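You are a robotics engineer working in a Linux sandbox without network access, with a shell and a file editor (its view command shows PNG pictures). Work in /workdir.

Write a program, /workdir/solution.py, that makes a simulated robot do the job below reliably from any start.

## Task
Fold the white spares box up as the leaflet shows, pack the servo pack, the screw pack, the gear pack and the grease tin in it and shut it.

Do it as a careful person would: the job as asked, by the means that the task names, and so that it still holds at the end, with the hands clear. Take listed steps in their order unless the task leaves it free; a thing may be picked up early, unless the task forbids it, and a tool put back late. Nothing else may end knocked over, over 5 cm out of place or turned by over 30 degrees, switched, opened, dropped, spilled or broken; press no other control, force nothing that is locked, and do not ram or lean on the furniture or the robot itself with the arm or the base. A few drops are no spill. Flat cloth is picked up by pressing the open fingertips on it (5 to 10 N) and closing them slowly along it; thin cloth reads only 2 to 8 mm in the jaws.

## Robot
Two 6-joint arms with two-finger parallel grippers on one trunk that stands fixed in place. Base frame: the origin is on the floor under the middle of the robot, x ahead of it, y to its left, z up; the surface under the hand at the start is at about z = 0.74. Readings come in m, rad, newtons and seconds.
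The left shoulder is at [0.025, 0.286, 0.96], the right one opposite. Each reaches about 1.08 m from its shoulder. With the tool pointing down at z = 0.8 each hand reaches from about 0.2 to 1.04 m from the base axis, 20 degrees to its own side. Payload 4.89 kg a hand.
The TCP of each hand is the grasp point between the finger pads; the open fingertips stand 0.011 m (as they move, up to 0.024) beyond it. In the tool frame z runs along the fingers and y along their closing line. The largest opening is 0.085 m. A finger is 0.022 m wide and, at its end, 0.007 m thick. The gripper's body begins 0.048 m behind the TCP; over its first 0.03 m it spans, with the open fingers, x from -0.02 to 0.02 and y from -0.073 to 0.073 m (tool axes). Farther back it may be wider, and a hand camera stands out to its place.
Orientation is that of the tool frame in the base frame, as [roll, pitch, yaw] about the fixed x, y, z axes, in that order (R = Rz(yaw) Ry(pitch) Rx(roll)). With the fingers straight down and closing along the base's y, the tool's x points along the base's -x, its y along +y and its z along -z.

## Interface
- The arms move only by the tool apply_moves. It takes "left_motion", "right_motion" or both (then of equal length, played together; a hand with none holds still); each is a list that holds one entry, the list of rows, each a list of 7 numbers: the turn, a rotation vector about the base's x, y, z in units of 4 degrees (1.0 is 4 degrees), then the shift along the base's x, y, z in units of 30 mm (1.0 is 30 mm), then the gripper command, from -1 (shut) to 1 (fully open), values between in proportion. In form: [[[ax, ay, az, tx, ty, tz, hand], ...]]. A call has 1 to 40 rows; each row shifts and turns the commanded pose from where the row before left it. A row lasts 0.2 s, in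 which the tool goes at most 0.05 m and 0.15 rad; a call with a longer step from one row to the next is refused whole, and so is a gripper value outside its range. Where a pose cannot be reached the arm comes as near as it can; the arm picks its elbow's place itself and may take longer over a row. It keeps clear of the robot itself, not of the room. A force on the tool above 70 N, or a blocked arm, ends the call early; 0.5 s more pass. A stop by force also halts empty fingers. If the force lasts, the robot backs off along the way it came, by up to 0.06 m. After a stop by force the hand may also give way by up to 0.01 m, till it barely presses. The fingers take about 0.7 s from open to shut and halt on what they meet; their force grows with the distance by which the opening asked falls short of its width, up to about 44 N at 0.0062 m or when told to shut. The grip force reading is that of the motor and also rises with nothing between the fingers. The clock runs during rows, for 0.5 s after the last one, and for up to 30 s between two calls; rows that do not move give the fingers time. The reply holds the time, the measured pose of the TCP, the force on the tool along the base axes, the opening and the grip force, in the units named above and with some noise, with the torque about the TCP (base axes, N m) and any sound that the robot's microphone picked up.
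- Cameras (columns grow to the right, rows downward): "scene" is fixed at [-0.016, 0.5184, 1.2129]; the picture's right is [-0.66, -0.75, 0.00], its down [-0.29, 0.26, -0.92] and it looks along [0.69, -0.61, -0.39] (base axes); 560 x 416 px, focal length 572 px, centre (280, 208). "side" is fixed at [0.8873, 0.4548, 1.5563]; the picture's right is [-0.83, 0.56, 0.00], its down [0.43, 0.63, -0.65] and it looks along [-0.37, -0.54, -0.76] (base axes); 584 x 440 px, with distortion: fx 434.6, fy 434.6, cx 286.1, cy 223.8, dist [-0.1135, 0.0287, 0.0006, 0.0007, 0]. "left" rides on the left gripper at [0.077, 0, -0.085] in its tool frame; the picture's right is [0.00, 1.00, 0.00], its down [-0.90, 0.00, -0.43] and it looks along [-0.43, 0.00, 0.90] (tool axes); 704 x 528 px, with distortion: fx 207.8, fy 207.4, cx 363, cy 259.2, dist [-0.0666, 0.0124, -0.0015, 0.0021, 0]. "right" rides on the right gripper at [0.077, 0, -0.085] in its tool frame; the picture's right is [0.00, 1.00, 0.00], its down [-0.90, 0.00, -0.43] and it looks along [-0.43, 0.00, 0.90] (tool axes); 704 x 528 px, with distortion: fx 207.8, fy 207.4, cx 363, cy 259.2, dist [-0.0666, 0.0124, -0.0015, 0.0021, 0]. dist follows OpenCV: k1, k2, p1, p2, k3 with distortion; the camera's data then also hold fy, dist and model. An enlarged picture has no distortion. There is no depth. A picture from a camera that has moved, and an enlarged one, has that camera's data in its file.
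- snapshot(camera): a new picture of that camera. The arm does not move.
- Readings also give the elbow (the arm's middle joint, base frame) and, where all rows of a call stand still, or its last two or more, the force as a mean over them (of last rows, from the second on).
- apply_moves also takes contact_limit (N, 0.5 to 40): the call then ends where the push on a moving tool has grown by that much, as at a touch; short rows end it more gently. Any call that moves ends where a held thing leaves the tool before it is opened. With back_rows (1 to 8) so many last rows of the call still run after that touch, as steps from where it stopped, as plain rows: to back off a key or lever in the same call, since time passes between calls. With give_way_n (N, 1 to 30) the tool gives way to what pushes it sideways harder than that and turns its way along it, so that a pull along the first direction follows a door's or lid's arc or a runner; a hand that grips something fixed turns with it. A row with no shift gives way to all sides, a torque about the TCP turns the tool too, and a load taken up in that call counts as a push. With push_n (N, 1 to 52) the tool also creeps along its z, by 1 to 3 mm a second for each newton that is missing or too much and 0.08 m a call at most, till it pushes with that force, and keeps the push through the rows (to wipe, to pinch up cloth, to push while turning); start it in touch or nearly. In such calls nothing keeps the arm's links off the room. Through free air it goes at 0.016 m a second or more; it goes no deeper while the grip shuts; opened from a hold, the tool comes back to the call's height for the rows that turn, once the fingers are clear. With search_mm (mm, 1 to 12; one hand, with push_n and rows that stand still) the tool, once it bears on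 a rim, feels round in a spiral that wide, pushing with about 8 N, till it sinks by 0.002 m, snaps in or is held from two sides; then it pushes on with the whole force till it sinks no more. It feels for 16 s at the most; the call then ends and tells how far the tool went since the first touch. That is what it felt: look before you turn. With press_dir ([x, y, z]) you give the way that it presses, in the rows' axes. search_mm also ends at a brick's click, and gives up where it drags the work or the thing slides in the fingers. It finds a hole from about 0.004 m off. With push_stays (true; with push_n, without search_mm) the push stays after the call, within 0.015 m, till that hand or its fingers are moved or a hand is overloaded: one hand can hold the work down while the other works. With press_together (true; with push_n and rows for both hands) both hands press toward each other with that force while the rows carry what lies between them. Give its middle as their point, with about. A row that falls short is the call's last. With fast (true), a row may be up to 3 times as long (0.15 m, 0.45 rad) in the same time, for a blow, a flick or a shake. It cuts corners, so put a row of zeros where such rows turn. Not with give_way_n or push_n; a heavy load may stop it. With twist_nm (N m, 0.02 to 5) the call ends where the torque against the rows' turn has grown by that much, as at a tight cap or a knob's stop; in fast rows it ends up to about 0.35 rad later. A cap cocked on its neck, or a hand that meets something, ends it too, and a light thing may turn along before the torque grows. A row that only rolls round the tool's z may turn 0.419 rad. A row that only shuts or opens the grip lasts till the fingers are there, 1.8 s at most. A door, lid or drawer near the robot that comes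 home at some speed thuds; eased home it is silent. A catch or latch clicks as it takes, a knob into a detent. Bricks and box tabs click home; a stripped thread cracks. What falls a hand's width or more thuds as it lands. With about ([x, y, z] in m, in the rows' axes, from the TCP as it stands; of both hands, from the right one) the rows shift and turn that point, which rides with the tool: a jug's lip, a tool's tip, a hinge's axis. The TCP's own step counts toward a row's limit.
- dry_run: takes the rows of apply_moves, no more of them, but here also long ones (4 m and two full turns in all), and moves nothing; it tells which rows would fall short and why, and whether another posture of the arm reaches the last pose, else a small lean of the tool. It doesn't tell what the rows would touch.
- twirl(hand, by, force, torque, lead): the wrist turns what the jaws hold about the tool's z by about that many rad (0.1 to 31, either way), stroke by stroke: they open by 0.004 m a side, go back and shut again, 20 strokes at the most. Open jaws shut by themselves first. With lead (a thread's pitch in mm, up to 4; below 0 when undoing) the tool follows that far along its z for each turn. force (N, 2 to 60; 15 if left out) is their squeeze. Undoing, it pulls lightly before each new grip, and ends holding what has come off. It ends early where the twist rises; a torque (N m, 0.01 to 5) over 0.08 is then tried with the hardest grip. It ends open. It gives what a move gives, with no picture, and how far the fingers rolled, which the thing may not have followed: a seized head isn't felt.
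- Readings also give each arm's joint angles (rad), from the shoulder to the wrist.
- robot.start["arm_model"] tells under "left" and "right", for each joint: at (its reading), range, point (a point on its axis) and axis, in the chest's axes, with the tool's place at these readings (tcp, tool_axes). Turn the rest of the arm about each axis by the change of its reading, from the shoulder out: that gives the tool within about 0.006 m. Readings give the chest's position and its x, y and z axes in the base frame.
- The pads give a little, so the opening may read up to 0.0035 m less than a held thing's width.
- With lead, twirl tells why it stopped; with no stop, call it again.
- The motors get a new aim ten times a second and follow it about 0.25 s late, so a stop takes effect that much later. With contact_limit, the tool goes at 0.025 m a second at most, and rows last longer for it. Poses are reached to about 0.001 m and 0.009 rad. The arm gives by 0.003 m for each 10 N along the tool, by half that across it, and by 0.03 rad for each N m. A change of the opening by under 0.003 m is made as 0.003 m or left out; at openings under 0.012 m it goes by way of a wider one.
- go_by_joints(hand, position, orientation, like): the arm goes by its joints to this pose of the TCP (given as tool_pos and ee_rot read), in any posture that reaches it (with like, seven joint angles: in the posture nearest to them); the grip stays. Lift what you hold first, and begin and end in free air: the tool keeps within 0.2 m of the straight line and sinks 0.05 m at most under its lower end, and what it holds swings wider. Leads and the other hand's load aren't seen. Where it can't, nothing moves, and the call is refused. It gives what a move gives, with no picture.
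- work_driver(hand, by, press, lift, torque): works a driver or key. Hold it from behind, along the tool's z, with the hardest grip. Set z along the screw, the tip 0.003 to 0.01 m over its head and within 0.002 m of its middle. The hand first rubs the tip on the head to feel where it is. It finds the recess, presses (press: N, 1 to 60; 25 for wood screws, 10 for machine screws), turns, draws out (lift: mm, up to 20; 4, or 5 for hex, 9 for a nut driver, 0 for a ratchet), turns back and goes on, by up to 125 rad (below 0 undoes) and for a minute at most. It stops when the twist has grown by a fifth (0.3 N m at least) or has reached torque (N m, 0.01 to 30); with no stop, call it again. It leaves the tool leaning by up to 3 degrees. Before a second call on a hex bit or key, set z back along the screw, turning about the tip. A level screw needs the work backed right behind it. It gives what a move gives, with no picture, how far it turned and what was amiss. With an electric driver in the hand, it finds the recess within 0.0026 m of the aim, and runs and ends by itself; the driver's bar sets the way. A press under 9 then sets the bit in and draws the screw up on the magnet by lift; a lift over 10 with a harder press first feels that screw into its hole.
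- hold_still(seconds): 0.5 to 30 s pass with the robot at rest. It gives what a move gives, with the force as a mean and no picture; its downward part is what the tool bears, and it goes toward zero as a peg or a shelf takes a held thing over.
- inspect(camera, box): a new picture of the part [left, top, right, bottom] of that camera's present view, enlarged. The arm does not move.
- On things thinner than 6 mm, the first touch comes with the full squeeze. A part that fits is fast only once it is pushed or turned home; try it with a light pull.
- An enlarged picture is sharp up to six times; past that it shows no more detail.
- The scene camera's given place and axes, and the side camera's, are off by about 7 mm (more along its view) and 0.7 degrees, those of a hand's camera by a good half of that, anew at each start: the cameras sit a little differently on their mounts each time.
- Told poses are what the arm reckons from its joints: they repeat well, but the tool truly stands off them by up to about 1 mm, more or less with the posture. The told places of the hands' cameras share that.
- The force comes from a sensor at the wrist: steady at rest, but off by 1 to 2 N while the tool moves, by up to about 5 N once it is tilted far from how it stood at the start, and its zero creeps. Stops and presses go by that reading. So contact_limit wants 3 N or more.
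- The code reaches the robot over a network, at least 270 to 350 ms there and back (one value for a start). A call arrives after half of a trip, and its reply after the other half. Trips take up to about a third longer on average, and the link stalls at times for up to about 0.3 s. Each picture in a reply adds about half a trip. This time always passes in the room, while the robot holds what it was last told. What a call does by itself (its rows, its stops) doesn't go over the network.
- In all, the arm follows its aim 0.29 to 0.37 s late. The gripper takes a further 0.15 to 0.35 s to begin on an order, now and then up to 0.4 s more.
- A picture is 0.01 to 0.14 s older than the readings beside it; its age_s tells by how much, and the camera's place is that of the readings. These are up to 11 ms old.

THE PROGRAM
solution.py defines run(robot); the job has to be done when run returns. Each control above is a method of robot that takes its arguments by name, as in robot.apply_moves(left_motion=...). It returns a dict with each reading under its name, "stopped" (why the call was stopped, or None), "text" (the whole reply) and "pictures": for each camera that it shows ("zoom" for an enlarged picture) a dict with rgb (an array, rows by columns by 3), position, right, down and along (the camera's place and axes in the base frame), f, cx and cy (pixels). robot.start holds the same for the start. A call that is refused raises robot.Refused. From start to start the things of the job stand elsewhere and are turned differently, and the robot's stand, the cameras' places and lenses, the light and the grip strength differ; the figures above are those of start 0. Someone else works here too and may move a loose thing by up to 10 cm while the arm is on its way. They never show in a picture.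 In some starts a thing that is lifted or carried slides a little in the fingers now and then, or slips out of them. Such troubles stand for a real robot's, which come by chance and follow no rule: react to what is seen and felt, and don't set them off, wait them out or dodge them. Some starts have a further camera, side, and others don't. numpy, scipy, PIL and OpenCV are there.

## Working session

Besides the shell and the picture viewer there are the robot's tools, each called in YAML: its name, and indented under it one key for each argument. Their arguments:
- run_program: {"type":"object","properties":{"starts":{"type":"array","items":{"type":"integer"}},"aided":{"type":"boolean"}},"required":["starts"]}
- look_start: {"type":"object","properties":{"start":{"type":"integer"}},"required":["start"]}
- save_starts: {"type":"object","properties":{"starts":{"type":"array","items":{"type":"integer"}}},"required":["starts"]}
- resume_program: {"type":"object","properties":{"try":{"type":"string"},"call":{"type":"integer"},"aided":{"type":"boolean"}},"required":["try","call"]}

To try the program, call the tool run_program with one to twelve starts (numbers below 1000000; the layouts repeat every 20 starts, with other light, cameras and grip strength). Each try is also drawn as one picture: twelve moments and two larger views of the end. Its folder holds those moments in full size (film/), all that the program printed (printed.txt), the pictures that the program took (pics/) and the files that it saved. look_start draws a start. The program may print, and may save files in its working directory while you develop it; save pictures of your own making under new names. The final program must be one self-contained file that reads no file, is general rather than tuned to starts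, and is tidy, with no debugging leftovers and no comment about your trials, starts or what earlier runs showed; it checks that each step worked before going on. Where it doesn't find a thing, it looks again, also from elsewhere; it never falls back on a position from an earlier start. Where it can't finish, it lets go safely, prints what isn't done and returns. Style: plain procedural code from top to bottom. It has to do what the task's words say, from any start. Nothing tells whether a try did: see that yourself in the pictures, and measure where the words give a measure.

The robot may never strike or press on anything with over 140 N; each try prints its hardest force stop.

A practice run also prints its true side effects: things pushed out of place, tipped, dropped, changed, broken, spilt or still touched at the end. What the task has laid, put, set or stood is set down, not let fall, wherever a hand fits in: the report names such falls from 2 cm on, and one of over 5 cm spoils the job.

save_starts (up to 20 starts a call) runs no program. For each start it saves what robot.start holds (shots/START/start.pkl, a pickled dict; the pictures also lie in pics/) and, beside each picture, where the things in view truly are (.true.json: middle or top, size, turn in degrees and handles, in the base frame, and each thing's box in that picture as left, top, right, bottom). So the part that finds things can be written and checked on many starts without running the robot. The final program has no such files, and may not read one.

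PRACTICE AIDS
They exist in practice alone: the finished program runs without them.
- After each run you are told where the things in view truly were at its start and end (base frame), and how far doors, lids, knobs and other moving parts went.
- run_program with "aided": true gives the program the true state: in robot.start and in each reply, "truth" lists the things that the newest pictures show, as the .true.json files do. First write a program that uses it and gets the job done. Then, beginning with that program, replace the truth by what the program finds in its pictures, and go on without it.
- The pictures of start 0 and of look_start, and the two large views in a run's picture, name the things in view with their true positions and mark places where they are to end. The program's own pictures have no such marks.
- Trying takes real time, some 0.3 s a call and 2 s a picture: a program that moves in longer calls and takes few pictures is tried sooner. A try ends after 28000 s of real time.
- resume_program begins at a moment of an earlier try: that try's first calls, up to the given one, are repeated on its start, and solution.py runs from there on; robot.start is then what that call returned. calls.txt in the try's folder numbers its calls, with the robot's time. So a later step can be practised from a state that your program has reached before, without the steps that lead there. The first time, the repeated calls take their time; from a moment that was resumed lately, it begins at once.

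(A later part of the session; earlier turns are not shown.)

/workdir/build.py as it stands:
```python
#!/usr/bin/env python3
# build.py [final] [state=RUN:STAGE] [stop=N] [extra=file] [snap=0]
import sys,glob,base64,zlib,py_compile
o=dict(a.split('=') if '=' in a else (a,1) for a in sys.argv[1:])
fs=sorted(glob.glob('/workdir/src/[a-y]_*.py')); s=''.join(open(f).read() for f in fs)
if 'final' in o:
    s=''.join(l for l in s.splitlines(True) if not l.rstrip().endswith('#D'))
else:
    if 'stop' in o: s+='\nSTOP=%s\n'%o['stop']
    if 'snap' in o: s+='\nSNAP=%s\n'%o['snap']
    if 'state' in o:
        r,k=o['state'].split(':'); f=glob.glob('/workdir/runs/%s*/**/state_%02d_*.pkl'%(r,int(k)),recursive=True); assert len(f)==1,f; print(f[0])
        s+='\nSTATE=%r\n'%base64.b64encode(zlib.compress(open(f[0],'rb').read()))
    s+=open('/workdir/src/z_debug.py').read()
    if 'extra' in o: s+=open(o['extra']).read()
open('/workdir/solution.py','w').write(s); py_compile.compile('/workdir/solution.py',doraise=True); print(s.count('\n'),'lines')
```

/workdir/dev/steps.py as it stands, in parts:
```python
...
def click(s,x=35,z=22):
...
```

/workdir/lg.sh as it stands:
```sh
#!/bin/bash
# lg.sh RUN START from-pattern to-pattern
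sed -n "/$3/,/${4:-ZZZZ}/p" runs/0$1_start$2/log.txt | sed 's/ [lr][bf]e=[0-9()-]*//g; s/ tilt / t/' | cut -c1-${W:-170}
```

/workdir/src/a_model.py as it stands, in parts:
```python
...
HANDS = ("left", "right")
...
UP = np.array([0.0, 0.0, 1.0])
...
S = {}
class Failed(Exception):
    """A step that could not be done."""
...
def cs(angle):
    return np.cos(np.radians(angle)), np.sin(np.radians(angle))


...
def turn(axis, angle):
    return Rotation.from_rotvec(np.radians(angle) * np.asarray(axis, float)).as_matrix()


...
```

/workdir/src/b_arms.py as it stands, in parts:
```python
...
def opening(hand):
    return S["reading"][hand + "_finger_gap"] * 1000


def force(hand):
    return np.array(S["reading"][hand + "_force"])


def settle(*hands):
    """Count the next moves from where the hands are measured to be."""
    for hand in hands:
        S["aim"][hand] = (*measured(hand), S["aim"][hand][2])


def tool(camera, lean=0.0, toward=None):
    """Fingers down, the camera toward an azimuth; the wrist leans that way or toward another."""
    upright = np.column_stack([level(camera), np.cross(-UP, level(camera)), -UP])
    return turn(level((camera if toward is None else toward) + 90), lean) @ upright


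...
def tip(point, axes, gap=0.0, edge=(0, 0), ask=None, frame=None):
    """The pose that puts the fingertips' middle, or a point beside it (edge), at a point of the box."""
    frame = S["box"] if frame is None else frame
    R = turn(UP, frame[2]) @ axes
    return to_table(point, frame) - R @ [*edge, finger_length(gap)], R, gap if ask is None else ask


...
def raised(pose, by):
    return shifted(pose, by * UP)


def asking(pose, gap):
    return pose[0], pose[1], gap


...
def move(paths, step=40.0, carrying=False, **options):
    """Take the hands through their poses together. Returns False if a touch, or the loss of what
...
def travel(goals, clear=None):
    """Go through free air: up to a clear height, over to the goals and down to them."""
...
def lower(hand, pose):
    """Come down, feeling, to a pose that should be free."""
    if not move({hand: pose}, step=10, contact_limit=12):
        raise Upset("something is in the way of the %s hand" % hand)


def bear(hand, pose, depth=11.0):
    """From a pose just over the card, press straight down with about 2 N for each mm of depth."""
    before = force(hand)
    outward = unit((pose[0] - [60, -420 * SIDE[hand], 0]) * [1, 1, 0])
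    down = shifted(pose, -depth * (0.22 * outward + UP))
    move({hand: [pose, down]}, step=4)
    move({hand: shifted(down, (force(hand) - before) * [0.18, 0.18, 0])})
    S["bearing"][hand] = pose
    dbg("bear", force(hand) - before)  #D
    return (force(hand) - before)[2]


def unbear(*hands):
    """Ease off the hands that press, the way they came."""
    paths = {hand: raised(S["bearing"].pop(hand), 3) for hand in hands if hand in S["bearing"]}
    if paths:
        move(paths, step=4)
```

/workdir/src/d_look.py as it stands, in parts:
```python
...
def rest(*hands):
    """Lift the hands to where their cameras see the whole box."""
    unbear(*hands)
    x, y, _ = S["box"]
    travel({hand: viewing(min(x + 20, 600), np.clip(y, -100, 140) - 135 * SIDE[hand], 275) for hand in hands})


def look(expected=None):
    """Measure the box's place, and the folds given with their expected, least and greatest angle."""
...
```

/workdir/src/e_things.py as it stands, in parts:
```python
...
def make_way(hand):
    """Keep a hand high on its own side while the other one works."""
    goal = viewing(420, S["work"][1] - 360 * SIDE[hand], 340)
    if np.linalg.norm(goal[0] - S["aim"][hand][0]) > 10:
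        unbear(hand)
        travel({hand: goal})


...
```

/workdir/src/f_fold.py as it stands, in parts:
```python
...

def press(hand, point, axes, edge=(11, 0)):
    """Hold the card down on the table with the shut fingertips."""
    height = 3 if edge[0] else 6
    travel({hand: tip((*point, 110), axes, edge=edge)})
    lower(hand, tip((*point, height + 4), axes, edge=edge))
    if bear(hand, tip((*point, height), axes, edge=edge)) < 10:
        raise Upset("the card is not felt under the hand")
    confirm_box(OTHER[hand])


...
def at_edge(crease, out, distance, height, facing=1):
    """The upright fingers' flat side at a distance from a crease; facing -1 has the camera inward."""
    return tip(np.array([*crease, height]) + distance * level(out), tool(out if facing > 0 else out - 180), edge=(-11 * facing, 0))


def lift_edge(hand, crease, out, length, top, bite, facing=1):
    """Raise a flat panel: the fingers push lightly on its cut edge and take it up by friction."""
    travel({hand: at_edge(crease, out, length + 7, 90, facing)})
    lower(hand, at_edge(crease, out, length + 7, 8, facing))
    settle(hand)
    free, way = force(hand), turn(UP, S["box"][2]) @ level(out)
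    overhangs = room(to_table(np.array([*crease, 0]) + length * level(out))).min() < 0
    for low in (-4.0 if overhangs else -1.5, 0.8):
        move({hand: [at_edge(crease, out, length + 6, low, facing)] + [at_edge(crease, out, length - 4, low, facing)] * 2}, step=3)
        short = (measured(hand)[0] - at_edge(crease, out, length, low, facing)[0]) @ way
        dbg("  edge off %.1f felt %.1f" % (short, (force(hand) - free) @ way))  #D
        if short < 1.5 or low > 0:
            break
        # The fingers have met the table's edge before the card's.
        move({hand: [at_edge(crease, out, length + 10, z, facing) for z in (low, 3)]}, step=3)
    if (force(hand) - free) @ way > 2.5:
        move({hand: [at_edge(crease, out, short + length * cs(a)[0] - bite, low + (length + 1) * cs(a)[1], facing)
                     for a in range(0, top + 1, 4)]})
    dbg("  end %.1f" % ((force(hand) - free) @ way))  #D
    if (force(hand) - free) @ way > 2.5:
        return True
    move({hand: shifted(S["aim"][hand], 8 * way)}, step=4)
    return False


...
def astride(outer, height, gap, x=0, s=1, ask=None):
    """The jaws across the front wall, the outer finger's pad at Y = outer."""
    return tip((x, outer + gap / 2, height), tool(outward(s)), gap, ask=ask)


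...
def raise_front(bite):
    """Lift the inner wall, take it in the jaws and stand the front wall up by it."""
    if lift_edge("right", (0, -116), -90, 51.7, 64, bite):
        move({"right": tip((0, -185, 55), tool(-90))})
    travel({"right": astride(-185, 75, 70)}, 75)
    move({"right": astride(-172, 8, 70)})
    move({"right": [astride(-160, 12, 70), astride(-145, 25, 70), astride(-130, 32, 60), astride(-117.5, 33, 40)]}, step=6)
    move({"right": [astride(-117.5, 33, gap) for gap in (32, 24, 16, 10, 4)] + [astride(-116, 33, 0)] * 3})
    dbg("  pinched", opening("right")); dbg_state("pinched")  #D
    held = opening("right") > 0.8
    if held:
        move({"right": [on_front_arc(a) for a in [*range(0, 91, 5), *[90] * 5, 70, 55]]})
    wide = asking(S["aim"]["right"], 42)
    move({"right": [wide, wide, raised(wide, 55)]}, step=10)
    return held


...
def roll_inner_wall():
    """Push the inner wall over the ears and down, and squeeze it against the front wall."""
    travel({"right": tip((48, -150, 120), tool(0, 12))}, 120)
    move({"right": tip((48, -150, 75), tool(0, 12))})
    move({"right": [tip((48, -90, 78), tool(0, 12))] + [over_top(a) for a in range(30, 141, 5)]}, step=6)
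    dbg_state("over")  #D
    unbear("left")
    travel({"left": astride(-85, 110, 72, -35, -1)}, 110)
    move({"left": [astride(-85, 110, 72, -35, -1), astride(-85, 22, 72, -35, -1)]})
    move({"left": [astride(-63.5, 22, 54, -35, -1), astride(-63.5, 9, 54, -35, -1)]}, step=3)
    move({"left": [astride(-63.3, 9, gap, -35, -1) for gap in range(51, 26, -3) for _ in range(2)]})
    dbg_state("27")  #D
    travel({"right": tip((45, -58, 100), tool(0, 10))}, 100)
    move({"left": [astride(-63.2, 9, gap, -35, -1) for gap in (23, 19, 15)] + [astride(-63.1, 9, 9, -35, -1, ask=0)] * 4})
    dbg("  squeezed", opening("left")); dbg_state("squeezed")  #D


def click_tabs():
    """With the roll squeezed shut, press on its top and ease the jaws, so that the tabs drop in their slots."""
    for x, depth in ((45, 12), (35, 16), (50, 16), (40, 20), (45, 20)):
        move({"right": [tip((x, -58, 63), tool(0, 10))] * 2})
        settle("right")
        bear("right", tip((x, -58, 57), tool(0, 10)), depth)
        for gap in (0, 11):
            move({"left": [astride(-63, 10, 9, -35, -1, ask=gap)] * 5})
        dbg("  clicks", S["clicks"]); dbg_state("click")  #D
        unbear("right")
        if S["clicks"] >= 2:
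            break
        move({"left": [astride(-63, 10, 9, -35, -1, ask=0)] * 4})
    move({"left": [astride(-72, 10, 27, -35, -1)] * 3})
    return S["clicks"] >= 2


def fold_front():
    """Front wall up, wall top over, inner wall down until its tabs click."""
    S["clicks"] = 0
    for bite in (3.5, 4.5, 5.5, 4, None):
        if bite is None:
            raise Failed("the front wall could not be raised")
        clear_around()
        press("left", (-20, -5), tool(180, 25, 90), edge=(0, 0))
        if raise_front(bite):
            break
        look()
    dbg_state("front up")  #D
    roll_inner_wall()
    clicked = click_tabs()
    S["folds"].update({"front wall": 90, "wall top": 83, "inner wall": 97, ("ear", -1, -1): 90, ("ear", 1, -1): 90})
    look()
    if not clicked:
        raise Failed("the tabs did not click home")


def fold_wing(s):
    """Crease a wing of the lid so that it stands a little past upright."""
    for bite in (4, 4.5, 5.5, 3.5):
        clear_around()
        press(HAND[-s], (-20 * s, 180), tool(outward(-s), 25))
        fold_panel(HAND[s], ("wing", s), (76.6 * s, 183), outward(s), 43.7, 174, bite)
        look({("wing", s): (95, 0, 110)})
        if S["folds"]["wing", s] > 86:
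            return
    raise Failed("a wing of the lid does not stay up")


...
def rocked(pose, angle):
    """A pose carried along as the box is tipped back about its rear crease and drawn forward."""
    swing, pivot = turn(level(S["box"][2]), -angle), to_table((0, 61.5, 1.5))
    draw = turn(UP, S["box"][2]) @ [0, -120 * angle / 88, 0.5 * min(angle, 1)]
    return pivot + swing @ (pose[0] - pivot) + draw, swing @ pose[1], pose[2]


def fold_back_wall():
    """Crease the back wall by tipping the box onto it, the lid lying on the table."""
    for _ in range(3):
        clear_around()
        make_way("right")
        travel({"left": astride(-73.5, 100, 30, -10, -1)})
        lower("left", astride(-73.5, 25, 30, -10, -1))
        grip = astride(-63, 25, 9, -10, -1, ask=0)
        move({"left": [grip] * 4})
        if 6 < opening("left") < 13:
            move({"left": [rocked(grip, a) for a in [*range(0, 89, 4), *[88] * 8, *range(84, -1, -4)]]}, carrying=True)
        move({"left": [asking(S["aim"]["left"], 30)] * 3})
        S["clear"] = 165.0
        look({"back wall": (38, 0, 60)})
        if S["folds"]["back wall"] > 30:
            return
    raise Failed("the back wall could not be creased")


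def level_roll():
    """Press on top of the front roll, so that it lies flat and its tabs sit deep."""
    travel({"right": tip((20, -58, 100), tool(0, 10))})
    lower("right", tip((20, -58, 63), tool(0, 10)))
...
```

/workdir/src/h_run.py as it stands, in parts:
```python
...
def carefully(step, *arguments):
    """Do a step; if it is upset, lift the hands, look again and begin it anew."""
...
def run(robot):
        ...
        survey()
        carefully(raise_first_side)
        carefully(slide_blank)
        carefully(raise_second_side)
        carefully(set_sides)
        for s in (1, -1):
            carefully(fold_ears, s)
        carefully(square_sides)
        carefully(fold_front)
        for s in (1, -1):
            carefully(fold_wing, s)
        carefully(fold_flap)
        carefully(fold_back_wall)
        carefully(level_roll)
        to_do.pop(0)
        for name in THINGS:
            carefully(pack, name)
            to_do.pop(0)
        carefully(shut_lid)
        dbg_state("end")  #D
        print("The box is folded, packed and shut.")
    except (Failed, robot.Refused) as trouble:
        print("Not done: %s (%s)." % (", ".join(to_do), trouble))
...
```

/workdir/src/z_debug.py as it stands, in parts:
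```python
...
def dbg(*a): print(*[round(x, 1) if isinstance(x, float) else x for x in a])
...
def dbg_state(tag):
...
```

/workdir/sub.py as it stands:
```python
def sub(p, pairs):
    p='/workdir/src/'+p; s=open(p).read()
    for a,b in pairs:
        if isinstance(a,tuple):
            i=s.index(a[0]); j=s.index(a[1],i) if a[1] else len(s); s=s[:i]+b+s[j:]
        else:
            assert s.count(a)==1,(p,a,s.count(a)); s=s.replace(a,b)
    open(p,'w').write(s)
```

```bash
cd /workdir; cat > dev/rock.py <<'EOF'

def TEST():
    B = lambda h: force(h) @ turn(UP, S["box"][2])
    make_way("right")
    for z, ask in VAR:
        travel({"left": astride(-73.5, 100, 30, -10, -1)})
        lower("left", astride(-73.5, z, 30, -10, -1))
        dbg_state("before")
        grip = astride(-63, z, 9, -10, -1, ask=ask)
        move({"left": [grip] * 4})
        dbg(z, ask, opening("left"), S["reading"]["left_finger_force"], B("left")); dbg_state("grip")
        for angles in (range(0, 45, 4), [*range(48, 89, 4), *[88] * 8], range(84, 43, -4), range(40, -1, -4)):
            ok = move({"left": [rocked(grip, a) for a in angles]}, carrying=True)
            dbg(ok, opening("left"), B("left"), np.array(S["reading"]["left_torque"]) * 100); dbg_state("rock")
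        move({"left": [asking(S["aim"]["left"], 30)] * 3})
        S["clear"] = 165.0
        look({"back wall": (38, 0, 60), "lid": (4, 0, 10)})
    return True
VAR = [(25, 6), (36, 0), (25, 0)]
EOF
./build.py state=045_start8:11 extra=dev/rock.py
```

```text
/workdir/runs/045_start8/state_11_210.pkl
1598 lines
```

resume_program:
  try: "045_start8"
  call: 210
  aided: true

```text
start 8: the program ran to its end; ended at 681 s after 40 calls; force stops 0; side effects: none; picture: runs/046_start8/film.png
truly, at the start (base frame, m): white spares box middle [0.578, 0.034, 0.741], turned -57.0 degrees; servo pack middle [0.531, 0.259, 0.75], turned -169.0 degrees; white spares box inside top [0.579, 0.035, 0.743], turned -57.0 degrees; screw pack middle [0.502, -0.236, 0.748], turned -50.0 degrees; gear pack middle [0.701, 0.315, 0.748], turned 55.0 degrees; grease tin middle [0.418, -0.159, 0.748], turned -2.0 degrees; white spares box right front ear middle [0.562, -0.104, 0.741], turned to -0.0 degrees (shut 90.0, open 0.0); white spares box right side middle [0.636, -0.056, 0.741], turned to -0.0 degrees (shut 90.0, open 0.0); white spares box wall top middle [0.48, -0.029, 0.741], turned to -0.0 degrees (shut 90.0, open 0.0); white spares box front wall middle [0.504, -0.014, 0.741], turned to -0.0 degrees (shut 90.0, open 0.0); white spares box inner wall middle [0.456, -0.045, 0.741], turned to -0.0 degrees (shut 90.0, open 0.0); white spares box right back ear middle [0.708, -0.009, 0.741], turned to 0.0 degrees (shut 90.0, open 0.0); ring bearing middle [0.5, -0.385, 0.745], turned -90.0 degrees; turntable middle [0.62, -0.415, 0.766], turned -90.0 degrees; white spares box back wall middle [0.651, 0.081, 0.741], turned to -0.0 degrees (shut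 90.0, open 0.0); white spares box left front ear middle [0.446, 0.076, 0.741], turned to -0.0 degrees (shut 90.0, open 0.0)
truly, at the end (base frame, m): white spares box middle [0.522, 0.048, 0.741], turned -89.0 degrees; servo pack middle [0.531, 0.259, 0.75], turned -169.0 degrees; white spares box inside top [0.523, 0.048, 0.743], turned -89.0 degrees; screw pack middle [0.502, -0.236, 0.748], turned -50.0 degrees; gear pack middle [0.701, 0.315, 0.748], turned 55.0 degrees; grease tin middle [0.409, -0.17, 0.748], turned -2.0 degrees; white spares box right lid wing middle [0.659, -0.026, 0.826], turned to 89.8 degrees (shut 90.0, open 0.0); white spares box inner wall middle [0.452, 0.046, 0.793], turned to 69.2 degrees (shut 90.0, open 0.0); white spares box wall top middle [0.428, 0.046, 0.784], turned to 47.1 degrees (shut 90.0, open 0.0); white spares box left front ear middle [0.46, 0.099, 0.768], turned to 85.7 degrees (shut 90.0, open 0.0); white spares box lid flap middle [0.711, 0.053, 0.867], turned to 45.4 degrees (shut 90.0, open 0.0); white spares box front wall middle [0.443, 0.046, 0.761], turned to 49.8 degrees (shut 90.0, open 0.0); white spares box right front ear middle [0.463, -0.007, 0.768], turned to 85.7 degrees (shut 90.0, open 0.0); white spares box lid middle [0.667, 0.052, 0.81], turned to 1.9 degrees (shut 90.0, open 0.0); white spares box right back ear middle [0.584, -0.004, 0.768], turned to 83.9 degrees (shut 90.0, open 0.0); white spares box left side middle [0.52, 0.13, 0.767], turned to 88.3 degrees (shut 90.0, open 0.0)
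truly, parts that move: white spares box right front ear turns from 90 (shut) to 0 (open) degrees: -0 at the start, -47.4 to 152.6 on the way, 85.7 at the end; white spares box right side turns from 90 (shut) to 0 (open) degrees: -0 at the start, -0 to 153.3 on the way, 88.3 at the end; white spares box wall top turns from 90 (shut) to 0 (open) degrees: -0 at the start, -0 to 82.6 on the way, 47.1 at the end; white spares box front wall turns from 90 (shut) to 0 (open) degrees: -0 at the start, -0.1 to 90.6 on the way, 49.8 at the end; white spares box inner wall turns from 90 (shut) to 0 (open) degrees: -0 at the start, -0 to 129.7 on the way, 69.2 at the end; white spares box right back ear turns from 90 (shut) to 0 (open) degrees: 0 at the start, -47.8 to 151.7 on the way, 83.9 at the end; white spares box back wall turns from 90 (shut) to 0 (open) degrees: -0 at the start, -1.1 to 86.7 on the way, 39.6 at the end; white spares box left front ear turns from 90 (shut) to 0 (open) degrees: -0 at the start, -44.3 to 153 on the way, 85.7 at the end
Not done: fold the box, pack the servo pack, pack the screw pack, pack the gear pack, pack the grease tin, shut the lid (something is in the way of the left hand).
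```

```bash
cd /workdir; cat runs/046_start8/log.txt | sed 's/ [lr][bf]e=[0-9()-]*//g; s/ tilt / t/; s/ [lr]lw=[0-9()]*//g; s/ [lr]s=[0-9()]*//g; s/ flap=[0-9()]*//'
```

```text
#214 before box [ 0.6 -0.5  0.2] t0 fw=90 iw=98 wt=81
25 6 9.7 16.2 [ 0.4 -0.1  0.5]
#216 grip box [ 1.1 -0.2 -0.1] t0 fw=90 iw=99 wt=81
True 12.5 [-0.4 -0.4  0.2] [ -7. -49.   4.]
#218 rock box [  1.7 -33.2  -0.4] t36 bw=22 fw=90 iw=99 wt=81
True 9.7 [-1.8  0.1 -0.3] [ 6.  4. 22.]
#220 rock box [  1.2 -58.7  -0.2] t86 bw=86 fw=90 iw=107 wt=73
True 9.7 [-0.2 -1.4 -1.2] [  2. -11.   2.]
#222 rock box [  1.5 -43.4  -0.2] t44 bw=43 fw=90 iw=107 wt=73
True 9.7 [0.4 0.7 0.6] [ 3.  9. -1.]
#224 rock box [ 1.4 -0.2 -0.1] t0 bw=36 fw=90 iw=108 wt=73
#228 look [530.   49.  -88.8] 0.65  err [ 0.7 -0.7  0.2] fw=90(90) wt=83(71) iw=97(107) bw=36(36) lid=2(2)
#231 before box [ 0.7 -0.8  0.1] t0 fw=90 iw=107 wt=71
36 0 9.2 26.1 [ 0.2 -0.3  1.2]
#233 grip box [ 0.8 -0.   0.1] t0 fw=90 iw=108 wt=72
True 9.2 [-0.2 -0.7 -0.7] [ -5. -10.   0.]
#235 rock box [  0.3 -42.3  -0.1] t44 bw=44 fw=90 iw=109 wt=71
True 9.2 [-1.6  0.   0. ] [ 8.  1. 19.]
#237 rock box [  0.7 -58.9  -0.4] t87 bw=87 fw=90 iw=108 lid=2 wt=72
True 9.7 [-0.6 -0.5 -1.1] [-7. -3.  5.]
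#239 rock box [  0.8 -42.9  -0.4] t44 bw=44 fw=90 iw=110 wt=70
True 9.2 [0.  0.5 0.8] [-11.  -7.   0.]
#241 rock box [ 1.3 -0.  -0.4] t0 fw=90 iw=110 wt=70
#245 look [521.1  48.7 -88.8] 0.53  err [0.8 1.3 0.2] fw=90(86) wt=83(55) iw=97(87) bw=39(40) lid=3(2)
Not done: fold the box, pack the servo pack, pack the screw pack, pack the gear pack, pack the grease tin, shut the lid (something is in the way of the left hand).
#248 failed box [1.1 0.7 0.2] t0 fw=50 iw=69 wt=50
```

```bash
cd /workdir; cat > t.py <<'EOF'
from sub import sub
sub('f_fold.py',[
('''        move({hand: [at_edge(crease, out, short + length * cs(a)[0] - bite, low + (length + 1) * cs(a)[1], facing)
                     for a in range(0, top + 1, 4)]})''',
'''        move({hand: [at_edge(crease, out, short + length * cs(a)[0] - np.interp(a, [4, 20], [bite, least_bite or bite]),
                             low + (length + 1) * cs(a)[1], facing) for a in range(0, top + 1, 4)]})'''),
('def lift_edge(hand, crease, out, length, top, bite, facing=1):','def lift_edge(hand, crease, out, length, top, bite, facing=1, least_bite=None):'),
('''    if lift_edge("right", (0, -116), -90, 51.7, 64, bite):
        move({"right": tip((0, -185, 55), tool(-90))})
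''','''    lift_edge("right", (0, -116), -90, 51.7, 64, bite, least_bite=bite - 1.5)
    if S["aim"]["right"][0][2] > 50:
        move({"right": tip((0, -185, 55), tool(-90))})
'''),
('for bite in (3.5, 4.5, 5.5, 4, None):','for bite in (3, 4, 5, 4, None):'),
(('    dbg_state("27")','def fold_front'),'''    dbg_state("27")  #D


def on_roll(height, gap, lean=0.0):
    """The left jaws across the roll, the outer fingertip on the front wall; a lean lifts the inner one."""
    return tip((-35, -63.5, height), tool(180, lean, -90), gap, edge=(0, -gap / 2))


def roll_again():
    """The roll has sprung open: one finger pushes the front wall upright, the other draws the inner wall down."""
    S["clicks"] = 0
    press("right", (40, 10), tool(0, 25))
    arc = [astride(-63.5 - 53 * cs(a)[0], 53 * cs(a)[1] - 11, 85, -35, -1) for a in range(30, 91, 6)]
    travel({"left": raised(arc[0], 70)})
    lower("left", arc[0])
    move({"left": arc})
    dbg_state("upright")  #D
    move({"left": [on_roll(42, gap, 16) for gap in (85, 75, 65, 55, 48, 48)]})
    dbg_state("48")  #D
    move({"left": [on_roll(*pose) for pose in ((42, 46, 8), (38, 42, 0), (29, 36, 0), (22, 30, 0), (9, 27, 0))]}, step=3)
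    dbg_state("27")  #D
    unbear("right")


def press_roll(grip, x, lean, depth):
    """While the left jaws hold the roll shut, press on its top and ease them, so that the tabs drop in their slots."""
    move({"right": [tip((x, -58, 63), tool(0, lean))] * 2})
    settle("right")
    bear("right", tip((x, -58, 57), tool(0, lean)), depth)
    for gap in (0, 11):
        move({"left": [asking(grip, gap)] * 5})
    dbg("  clicks", S["clicks"]); dbg_state("click")  #D
    unbear("right")


def click_tabs():
    """Squeeze the roll shut and press it until both tabs click."""
    grip = astride(-63, 10, 9, -35, -1, ask=0)
    travel({"right": tip((45, -58, 100), tool(0, 10))}, 100)
    move({"left": [astride(-63.2, 9, gap, -35, -1) for gap in (23, 19, 15)]})
    for x, depth in ((45, 12), (35, 16), (50, 16), (40, 20), (45, 20)):
        move({"left": [grip] * 4})
        dbg("  squeezed", opening("left")); dbg_state("squeezed")  #D
        press_roll(grip, x, 10, depth)
        if S["clicks"] >= 2:
            break
    move({"left": [astride(-72, 10, 27, -35, -1)] * 3})


def roll_holds(expected=None):
    """Let go of the roll and see whether the front wall stays upright."""
    S["folds"].update({"wall top": 83, "inner wall": 97, ("ear", -1, -1): 90, ("ear", 1, -1): 90})
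    rest(*HANDS)
    S["reading"] = S["robot"].hold_still(seconds=5)
    look({"front wall": (90, 40, 90), **(expected or {})})
    return S["folds"]["front wall"] > 78


def secure_roll():
    """Close the front roll again as often as it springs open."""
    for _ in range(3):
        if roll_holds():
            return
        roll_again()
        click_tabs()
    if not roll_holds():
        raise Failed("the tabs of the front wall do not hold")


'''),
(('    clicked = click_tabs()','def fold_wing'),'''    if "NOCLICK" in globals(): move({"left": [astride(-63, 10, 9, -35, -1, ask=0)] * 6, "right": raised(S["aim"]["right"], 80)}); move({"left": [astride(-72, 10, 27, -35, -1)] * 3}); return  #D
    click_tabs()


'''),
(('''        if 6 < opening("left") < 13:''',None),'''        if 6 < opening("left") < 13:
            move({"left": [rocked(grip, a) for a in [*range(0, 89, 4), *[88] * 8, *range(84, -1, -4)]]}, carrying=True)
            move({"left": grip}, step=10)
            travel({"right": tip((55, -58, 100), tool(0, 22))})
            press_roll(grip, 55, 22, 15)
        move({"left": [asking(S["aim"]["left"], 30)] * 3})
        S["clear"] = 165.0
        look({"back wall": (35, 0, 60), "lid": (3, 0, 5), "front wall": (90, 40, 90)})
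        secure_roll()
        if S["folds"]["back wall"] > 30:
            return
    raise Failed("the back wall could not be creased")
'''),
('def roll_holds(expected=None):','def roll_holds():'),
('look({"front wall": (90, 40, 90), **(expected or {})})','look({"front wall": (90, 40, 90)})'),
])
sub('h_run.py',[('''        carefully(fold_front)
''','''        carefully(fold_front)
        carefully(secure_roll)
'''),('''        carefully(level_roll)
''','')])
EOF
python3 t.py; cat > dev/noclick.py <<'EOF'
NOCLICK=1
EOF
./build.py state=045_start9:7 extra=dev/noclick.py stop=9; ls runs/045_start9/state_07*; sed -n '/^def roll_inner_wall/,/^def on_roll/p' src/f_fold.py
```

```text
/workdir/runs/045_start9/state_07_124.pkl
1622 lines
runs/045_start9/state_07_124.pkl
def roll_inner_wall():
    """Push the inner wall over the ears and down, and squeeze it against the front wall."""
    travel({"right": tip((48, -150, 120), tool(0, 12))}, 120)
    move({"right": tip((48, -150, 75), tool(0, 12))})
    move({"right": [tip((48, -90, 78), tool(0, 12))] + [over_top(a) for a in range(30, 141, 5)]}, step=6)
    dbg_state("over")  #D
    unbear("left")
    travel({"left": astride(-85, 110, 72, -35, -1)}, 110)
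    move({"left": [astride(-85, 110, 72, -35, -1), astride(-85, 22, 72, -35, -1)]})
    move({"left": [astride(-63.5, 22, 54, -35, -1), astride(-63.5, 9, 54, -35, -1)]}, step=3)
    move({"left": [astride(-63.3, 9, gap, -35, -1) for gap in range(51, 26, -3) for _ in range(2)]})
    dbg_state("27")  #D


def on_roll(height, gap, lean=0.0):
```

resume_program:
  try: "045_start9"
  call: 124
  aided: true

```text
start 9: the program ran to its end; ended at 454 s after 39 calls; force stops 2, the hardest at 90 N; side effects: wb box front is still touched; wb box inner is still touched; wb box right side is still touched; wb box left side is still touched; picture: runs/047_start9/film.png
truly, at the start (base frame, m): white spares box middle [0.561, -0.042, 0.741], turned -76.0 degrees; servo pack middle [0.404, 0.194, 0.75], turned 105.0 degrees; white spares box inside top [0.562, -0.042, 0.743], turned -76.0 degrees; screw pack middle [0.419, -0.263, 0.748], turned -115.0 degrees; gear pack middle [0.562, 0.16, 0.748], turned -43.0 degrees; grease tin middle [0.413, -0.344, 0.748], turned 119.0 degrees; turntable middle [0.62, -0.515, 0.766], turned -90.0 degrees; large servo middle [0.675, -0.605, 0.76], turned -90.0 degrees; ring bearing middle [0.5, -0.485, 0.745], turned -90.0 degrees; base motor middle [0.49, -0.57, 0.755], turned -90.0 degrees; white spares box left back ear middle [0.619, 0.082, 0.741], turned to 0.0 degrees (shut 90.0, open 0.0); white spares box left lid wing middle [0.705, 0.092, 0.741], turned to 0.0 degrees (shut 90.0, open 0.0); white spares box left side middle [0.535, 0.062, 0.741], turned to -0.0 degrees (shut 90.0, open 0.0); white spares box right side middle [0.587, -0.146, 0.741], turned to -0.0 degrees (shut 90.0, open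 0.0); white spares box left front ear middle [0.45, 0.04, 0.741], turned to -0.0 degrees (shut 90.0, open 0.0); hobby arm leaflet middle [0.864, -0.73, 0.873], turned -90.0 degrees
truly, at the end (base frame, m): white spares box middle [0.605, 0.056, 0.883], turned -83.0 degrees; servo pack middle [0.402, 0.22, 0.75], turned 90.0 degrees; white spares box inside top [0.607, 0.056, 0.885], turned -83.0 degrees; screw pack middle [0.419, -0.263, 0.748], turned -115.0 degrees; gear pack middle [0.591, 0.22, 0.748], turned 0.0 degrees; grease tin middle [0.413, -0.344, 0.748], turned 119.0 degrees; white spares box left front ear middle [0.548, 0.098, 0.927], turned to 89.6 degrees (shut 90.0, open 0.0); white spares box right front ear middle [0.56, -0.007, 0.914], turned to 89.6 degrees (shut 90.0, open 0.0); white spares box inner wall middle [0.562, 0.046, 0.922], turned to 108.0 degrees (shut 90.0, open 0.0); white spares box wall top middle [0.558, 0.043, 0.946], turned to 58.3 degrees (shut 90.0, open 0.0); white spares box right side middle [0.62, -0.028, 0.898], turned to 87.3 degrees (shut 90.0, open 0.0); white spares box front wall middle [0.55, 0.045, 0.92], turned to 89.3 degrees (shut 90.0, open 0.0); white spares box left side middle [0.601, 0.135, 0.919], turned to 87.2 degrees (shut 90.0, open 0.0); white spares box right back ear middle [0.678, 0.008, 0.891], turned to 81.1 degrees (shut 90.0, open 0.0); white spares box left back ear middle [0.666, 0.116, 0.905], turned to 79.6 degrees (shut 90.0, open 0.0); white spares box back wall middle [0.69, 0.068, 0.867], turned to -1.9 degrees (shut 90.0, open 0.0)
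truly, parts that move: white spares box left back ear turns from 90 (shut) to 0 (open) degrees: 0 at the start, -38.9 to 151.6 on the way, 79.6 at the end; white spares box left lid wing turns from 90 (shut) to 0 (open) degrees: 0 at the start, 0 to 0 on the way, 0 at the end; white spares box left side turns from 90 (shut) to 0 (open) degrees: -0 at the start, -0 to 150.9 on the way, 87.2 at the end; white spares box right side turns from 90 (shut) to 0 (open) degrees: -0 at the start, -0 to 152.5 on the way, 87.3 at the end; white spares box left front ear turns from 90 (shut) to 0 (open) degrees: -0 at the start, -38.5 to 150.9 on the way, 89.6 at the end; white spares box right front ear turns from 90 (shut) to 0 (open) degrees: -0 at the start, -44.4 to 151.3 on the way, 89.6 at the end; white spares box right back ear turns from 90 (shut) to 0 (open) degrees: 0 at the start, -44.8 to 152.4 on the way, 81.1 at the end; white spares box front wall turns from 90 (shut) to 0 (open) degrees: -0 at the start, -0 to 90.5 on the way, 89.3 at the end
Trouble: stopped in row 11 (left hand): the force on the tool passed its limit at 83 N (the readings are from after the stop); the commanded pose is now the measured one.
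Not done: fold the box, pack the servo pack, pack the screw pack, pack the gear pack, pack the grease tin, shut the lid (stopped in row 6 (right hand): the force on the tool passed its limit at 90 N (the readings are from after the stop); the commanded pose is now the measured one).
```

```bash
cd /workdir; cat runs/047_start9/log.txt | sed 's/ [lr][bf]e=[0-9()-]*//g; s/ tilt / t/; s/ [lr]lw=[0-9()]*//g; s/ [lr]s=[0-9()]*//g; s/ flap=[0-9()]*//'
```

```text
== stage 7 fold_front call 124 t 349.9
bear [-1.7 -0.7 17.8]
  confirm 0.76 [ 0.   0.2 -0.1]
  edge off -0.8 felt 10.9
  end 5.7
  pinched 5.9
#139 pinched box [-0.1  2.2 -0. ] t0 fw=8 iw=14 wt=61
#143 front up box [ 1.2 13.8 -0.2] t0 fw=30 iw=5 wt=32
#148 over box [-0.1 16.5  2.3] t0 fw=71 iw=92 wt=30
#154 27 box [ 2.5  0.8 -0. ] t1 fw=88 iw=106 wt=51
== stage 8 secure_roll call 156 t 439.0
Trouble: stopped in row 11 (left hand): the force on the tool passed its limit at 83 N (the readings are from after the stop); the commanded pose is now the measured one.
Not done: fold the box, pack the servo pack, pack the screw pack, pack the gear pack, pack the grease tin, shut the lid (stopped in row 6 (right hand): the force on the tool passed its limit at 90 N (the readings are from after the stop); the commanded pose is now the measured one).
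#161 failed box [-11.7  86.5   6.3] t6 bw=-2 fw=90 iw=120 wt=60
```

```bash
cd /workdir; for s in 5 9 10 13 14 15; do ./lg.sh 45 $s "stage 7" "stage 8" | grep -E "^bear|pinched|front up|over box|27 box" | head -6 | sed 's/ [lr]s=[0-9()]*//g' | tr '\n' '|'; echo; done
```

```text
bear [-0.4 -2.4 18.9]|  pinched 4.7|#140 pinched box [-1.6  0.9  0.3] t0 fw=10 iw=15 wt=60|#144 front up box [-0.6 13.7 -0.2] t0 fw=29 iw=6 wt=32|#149 over box [-1.7 14.9  1.1] t0 fw=74 iw=96 wt=27|#155 27 box [-0.8  0.  -0. ] t1 fw=88 iw=99 wt=60|
bear [ 0.6  0.1 17.3]|  pinched 5.2|#141 pinched box [-0.3  2.   0.3] t0 fw=8 iw=18 wt=58|#145 front up box [ 0.5 13.8 -0.2] t0 fw=29 iw=8 wt=31|#150 over box [ 0.  15.   1.3] t0 fw=75 iw=97 wt=26|#156 27 box [-0.7  0.7  0.3] t1 fw=88 iw=101 wt=58|
bear [-0.6 -2.2 19.1]|  pinched 2.9|#139 pinched box [-0.8  1.5  0.4] t0 fw=8 iw=21 wt=60|#142 front up box [-0.5  0.3  0.2] t0 fw=41 iw=6 wt=26|#147 over box [-1.   2.2  1.6] t0 fw=86 iw=78 wt=63|#154 27 box [-2.4  0.6 -0.3] t1 fw=88 iw=87 wt=73|
bear [-0.5 -1.  20. ]|  pinched 2.8|#117 pinched box [-0.9  1.7  0.1] t0 fw=10 iw=18 wt=61|#120 front up box [-0.4  1.2  0.2] t0 fw=40 iw=6 wt=26|#125 over box [-1.   2.4  1.1] t0 fw=86 iw=79 wt=63|#131 27 box [-2.7 -0.1  0.2] t1 fw=88 iw=85 wt=74|
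bear [-0.3 -2.8 20.2]|  pinched 3.2|#139 pinched box [-0.6  2.8  0.7] t0 fw=6 iw=68 wt=16|#142 front up box [-0.5  2.5  0.9] t0 fw=41 iw=28 wt=7|#147 over box [-0.5  2.5  1.1] t0 fw=90 iw=123 wt=18|#153 27 box [-2.9  0.   0.4] t1 bw=-1 fw=90 iw=131 wt=22|
bear [-2.4 -0.3 21.7]|  pinched 2.8|#139 pinched box [0.5 3.  0.2] t0 fw=9 iw=61 wt=18|#142 front up box [0.7 1.  0.2] t0 fw=40 iw=21 wt=7|#147 over box [-0.2  3.2  2.2] t0 fw=89 iw=122 wt=20|#153 27 box [-1.6 -0.9  0.2] t1 bw=-1 fw=90 iw=133 wt=20|
```

```bash
cd /workdir; cat > t.py <<'EOF'
from sub import sub
sub('f_fold.py',[
('def press(hand, point, axes, edge=(11, 0)):','def press(hand, point, axes, edge=(11, 0), depth=11):'),
('if bear(hand, tip((*point, height), axes, edge=edge)) < 10:','if bear(hand, tip((*point, height), axes, edge=edge), depth) < 10:'),
('''tool(180, 25, 90), edge=(0, 0))''','''tool(180, 25, 90), edge=(0, 0), depth=16)'''),
('''            break
    move({"left": [astride(-72, 10, 27, -35, -1)] * 3})
''','''            break
    move({"left": [asking(grip, 85)] * 5})
'''),
('''move({"left": [astride(-72, 10, 27, -35, -1)] * 3}); return''','''move({"left": [asking(S["aim"]["left"], 85)] * 5}); return'''),
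('''        move({"left": [asking(S["aim"]["left"], 30)] * 3})''','''        move({"left": [asking(S["aim"]["left"], 85)] * 5})'''),
])
sub('b_arms.py',[('def bear(hand, pose, depth=11.0):','def bear(hand, pose, depth):')])
EOF
python3 t.py; ./build.py state=045_start9:7 extra=dev/noclick.py stop=9; cat > sh.sh <<'EOF'
#!/bin/bash
# sh.sh RUN START [from] [to] : short log
./lg.sh $1 $2 "${3:-.}" "$4" | sed 's/ [lr]lw=[0-9()]*//g; s/ [lr]s=[0-9()]*//g'
EOF
chmod +x sh.sh
```

```text
/workdir/runs/045_start9/state_07_124.pkl
1622 lines
```

resume_program:
  try: "045_start9"
  call: 124
  aided: true

```text
start 9: the program ran to its end; ended at 453 s after 38 calls; force stops 0; side effects: none; picture: runs/048_start9/film.png
truly, at the start (base frame, m): white spares box middle [0.561, -0.042, 0.741], turned -76.0 degrees; servo pack middle [0.404, 0.194, 0.75], turned 105.0 degrees; white spares box inside top [0.562, -0.042, 0.743], turned -76.0 degrees; screw pack middle [0.419, -0.263, 0.748], turned -115.0 degrees; gear pack middle [0.562, 0.16, 0.748], turned -43.0 degrees; grease tin middle [0.413, -0.344, 0.748], turned 119.0 degrees; turntable middle [0.62, -0.515, 0.766], turned -90.0 degrees; large servo middle [0.675, -0.605, 0.76], turned -90.0 degrees; ring bearing middle [0.5, -0.485, 0.745], turned -90.0 degrees; base motor middle [0.49, -0.57, 0.755], turned -90.0 degrees; white spares box left back ear middle [0.619, 0.082, 0.741], turned to 0.0 degrees (shut 90.0, open 0.0); white spares box left lid wing middle [0.705, 0.092, 0.741], turned to 0.0 degrees (shut 90.0, open 0.0); white spares box left side middle [0.535, 0.062, 0.741], turned to -0.0 degrees (shut 90.0, open 0.0); white spares box right side middle [0.587, -0.146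, 0.741], turned to -0.0 degrees (shut 90.0, open 0.0); white spares box left front ear middle [0.45, 0.04, 0.741], turned to -0.0 degrees (shut 90.0, open 0.0); hobby arm leaflet middle [0.864, -0.73, 0.873], turned -90.0 degrees
truly, at the end (base frame, m): white spares box middle [0.529, 0.042, 0.742], turned -89.0 degrees; servo pack middle [0.402, 0.22, 0.75], turned 90.0 degrees; white spares box inside top [0.531, 0.042, 0.743], turned -89.0 degrees; screw pack middle [0.419, -0.263, 0.748], turned -115.0 degrees; gear pack middle [0.591, 0.22, 0.748], turned 0.0 degrees; grease tin middle [0.413, -0.344, 0.748], turned 119.0 degrees; white spares box left back ear middle [0.592, 0.097, 0.767], turned to 79.0 degrees (shut 90.0, open 0.0); white spares box right back ear middle [0.593, -0.01, 0.767], turned to 81.9 degrees (shut 90.0, open 0.0); white spares box right side middle [0.531, -0.039, 0.767], turned to 90.4 degrees (shut 90.0, open 0.0); white spares box left side middle [0.527, 0.123, 0.767], turned to 90.3 degrees (shut 90.0, open 0.0); white spares box left lid wing middle [0.699, 0.142, 0.742], turned to 0.0 degrees (shut 90.0, open 0.0); white spares box right lid wing middle [0.704, -0.05, 0.742], turned to 0.1 degrees (shut 90.0, open 0.0); white spares box back wall middle [0.617, 0.044, 0.742], turned to -0.1 degrees (shut 90.0, open 0.0); white spares box lid middle [0.699, 0.046, 0.742], turned to 0.2 degrees (shut 90.0, open 0.0); white spares box left front ear middle [0.47, 0.093, 0.767], turned to 89.6 degrees (shut 90.0, open 0.0); white spares box wall top middle [0.471, 0.041, 0.794], turned to 69.8 degrees (shut 90.0, open 0.0)
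truly, parts that move: white spares box left back ear turns from 90 (shut) to 0 (open) degrees: 0 at the start, 0 to 82.3 on the way, 79 at the end; white spares box left lid wing turns from 90 (shut) to 0 (open) degrees: 0 at the start, 0 to 0 on the way, 0 at the end; white spares box left side turns from 90 (shut) to 0 (open) degrees: -0 at the start, -0 to 91.6 on the way, 90.3 at the end; white spares box right side turns from 90 (shut) to 0 (open) degrees: -0 at the start, -0 to 91.8 on the way, 90.4 at the end; white spares box left front ear turns from 90 (shut) to 0 (open) degrees: -0 at the start, -0 to 89.6 on the way, 89.6 at the end; white spares box right back ear turns from 90 (shut) to 0 (open) degrees: 82.6 at the start, 81.9 to 82.6 on the way, 81.9 at the end; white spares box right lid wing turns from 90 (shut) to 0 (open) degrees: 0 at the start, 0 to 0.1 on the way, 0.1 at the end; white spares box back wall turns from 90 (shut) to 0 (open) degrees: 0 at the start, -1.4 to 0.4 on the way, -0.1 at the end
The box is folded, packed and shut.
```

```bash
cd /workdir; ./sh.sh 48 9
```

```text
== stage 7 fold_front call 124 t 349.9
bear [-2.  -2.7 30.3]
  confirm 0.75 [-0.1  0.1 -0. ]
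  edge off -1.1 felt 10.6
  end 4.7
  pinched 5.6
#139 pinched box [-0.2  1.5  0.2] t0 fw=9 iw=13 wt=62
#143 front up box [-0.5  7.   0.5] t0 fw=37 iw=2 wt=33
#148 over box [-1.8  8.7  3.6] t0 fw=84 iw=105 wt=30
#154 27 box [-2.2  0.2 -0.2] t1 fw=88 iw=94 wt=65
== stage 8 secure_roll call 156 t 438.7
#161 look [528.5  42.2 -88.7] 0.85  err [ 0.   0.9 -0.3] fw=91(90) wt=83(70) iw=97(108)
#162 end box [ 0.   0.9 -0.3] t0
The box is folded, packed and shut.
```

```bash
cd /workdir; cat > t.py <<'EOF'
from sub import sub
sub('f_fold.py',[
('''move({"left": [astride(-63, 10, 9, -35, -1, ask=0)] * 6, "right": raised(S["aim"]["right"], 80)})''','''move({"left": [astride(-63, 10, 16, -35, -1)] * 6, "right": raised(S["aim"]["right"], 80)})'''),
('''    """The roll has sprung open: one finger pushes the front wall upright, the other draws the inner wall down."""
    S["clicks"] = 0
''','''    """For a roll that has sprung open: one finger pushes the front wall upright, the other draws the inner wall down."""
'''),
(('def roll_holds','def fold_front'),'''def secure_roll():
    """See that the front roll holds by itself, and close it again if it does not."""
    S["folds"].update({"wall top": 83, "inner wall": 97, ("ear", -1, -1): 90, ("ear", 1, -1): 90})
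    for tries_left in (3, 2, 1, 0):
        look({"front wall": (90, 40, 90)})
        if S["folds"]["front wall"] < 78:
            S["clicks"] = 0
        if S["clicks"] >= 2:
            return
        if tries_left:
            roll_again()
            click_tabs()
    raise Failed("the tabs of the front wall do not hold")


'''),
])
EOF
python3 t.py; ./build.py state=045_start9:7 extra=dev/noclick.py stop=9
```

```text
/workdir/runs/045_start9/state_07_124.pkl
1616 lines
```

resume_program:
  try: "045_start9"
  call: 124
  aided: true

```text
start 9: the program ran to its end; ended at 1068 s after 374 calls; force stops 0; side effects: none; picture: runs/049_start9/film.png
truly, at the start (base frame, m): white spares box middle [0.561, -0.042, 0.741], turned -76.0 degrees; servo pack middle [0.404, 0.194, 0.75], turned 105.0 degrees; white spares box inside top [0.562, -0.042, 0.743], turned -76.0 degrees; screw pack middle [0.419, -0.263, 0.748], turned -115.0 degrees; gear pack middle [0.562, 0.16, 0.748], turned -43.0 degrees; grease tin middle [0.413, -0.344, 0.748], turned 119.0 degrees; turntable middle [0.62, -0.515, 0.766], turned -90.0 degrees; large servo middle [0.675, -0.605, 0.76], turned -90.0 degrees; ring bearing middle [0.5, -0.485, 0.745], turned -90.0 degrees; base motor middle [0.49, -0.57, 0.755], turned -90.0 degrees; white spares box left back ear middle [0.619, 0.082, 0.741], turned to 0.0 degrees (shut 90.0, open 0.0); white spares box left lid wing middle [0.705, 0.092, 0.741], turned to 0.0 degrees (shut 90.0, open 0.0); white spares box left side middle [0.535, 0.062, 0.741], turned to -0.0 degrees (shut 90.0, open 0.0); white spares box right side middle [0.587, -0.146, 0.741], turned to -0.0 degrees (shut 90.0, open 0.0);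 white spares box left front ear middle [0.45, 0.04, 0.741], turned to -0.0 degrees (shut 90.0, open 0.0); hobby arm leaflet middle [0.864, -0.73, 0.873], turned -90.0 degrees
truly, at the end (base frame, m): white spares box middle [0.583, 0.035, 0.741], turned -99.0 degrees; servo pack middle [0.402, 0.22, 0.75], turned 90.0 degrees; white spares box inside top [0.585, 0.035, 0.743], turned -99.0 degrees; screw pack middle [0.419, -0.263, 0.748], turned -115.0 degrees; gear pack middle [0.591, 0.22, 0.748], turned 0.0 degrees; grease tin middle [0.413, -0.344, 0.748], turned 119.0 degrees; white spares box right back ear middle [0.638, -0.027, 0.767], turned to 78.3 degrees (shut 90.0, open 0.0); white spares box left back ear middle [0.654, 0.078, 0.767], turned to 78.8 degrees (shut 90.0, open 0.0); white spares box left side middle [0.595, 0.115, 0.767], turned to 90.2 degrees (shut 90.0, open 0.0); white spares box right lid wing middle [0.738, -0.086, 0.742], turned to 1.4 degrees (shut 90.0, open 0.0); white spares box right side middle [0.571, -0.045, 0.767], turned to 90.9 degrees (shut 90.0, open 0.0); white spares box left lid wing middle [0.768, 0.103, 0.742], turned to 0.2 degrees (shut 90.0, open 0.0); white spares box back wall middle [0.669, 0.022, 0.742], turned to 0.1 degrees (shut 90.0, open 0.0); white spares box lid middle [0.75, 0.009, 0.742], turned to 0.3 degrees (shut 90.0, open 0.0); white spares box left front ear middle [0.532, 0.095, 0.767], turned to 87.4 degrees (shut 90.0, open 0.0); white spares box right front ear middle [0.516, -0.007, 0.767], turned to 88.0 degrees (shut 90.0, open 0.0)
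truly, parts that move: white spares box left back ear turns from 90 (shut) to 0 (open) degrees: 0 at the start, 0 to 82.2 on the way, 78.8 at the end; white spares box left lid wing turns from 90 (shut) to 0 (open) degrees: 0 at the start, 0 to 0.2 on the way, 0.2 at the end; white spares box left side turns from 90 (shut) to 0 (open) degrees: -0 at the start, -0 to 91.1 on the way, 90.2 at the end; white spares box right side turns from 90 (shut) to 0 (open) degrees: -0 at the start, -0 to 91.8 on the way, 90.9 at the end; white spares box left front ear turns from 90 (shut) to 0 (open) degrees: -0 at the start, -0 to 89.7 on the way, 87.4 at the end; white spares box right back ear turns from 90 (shut) to 0 (open) degrees: 82.6 at the start, 78.3 to 82.6 on the way, 78.3 at the end; white spares box right lid wing turns from 90 (shut) to 0 (open) degrees: 0 at the start, 0 to 1.4 on the way, 1.4 at the end; white spares box back wall turns from 90 (shut) to 0 (open) degrees: 0 at the start, -4.3 to 1.2 on the way, 0.1 at the end
Trouble: the box has been moved.
Not done: fold the box, pack the servo pack, pack the screw pack, pack the gear pack, pack the grease tin, shut the lid (the tabs of the front wall do not hold).
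```

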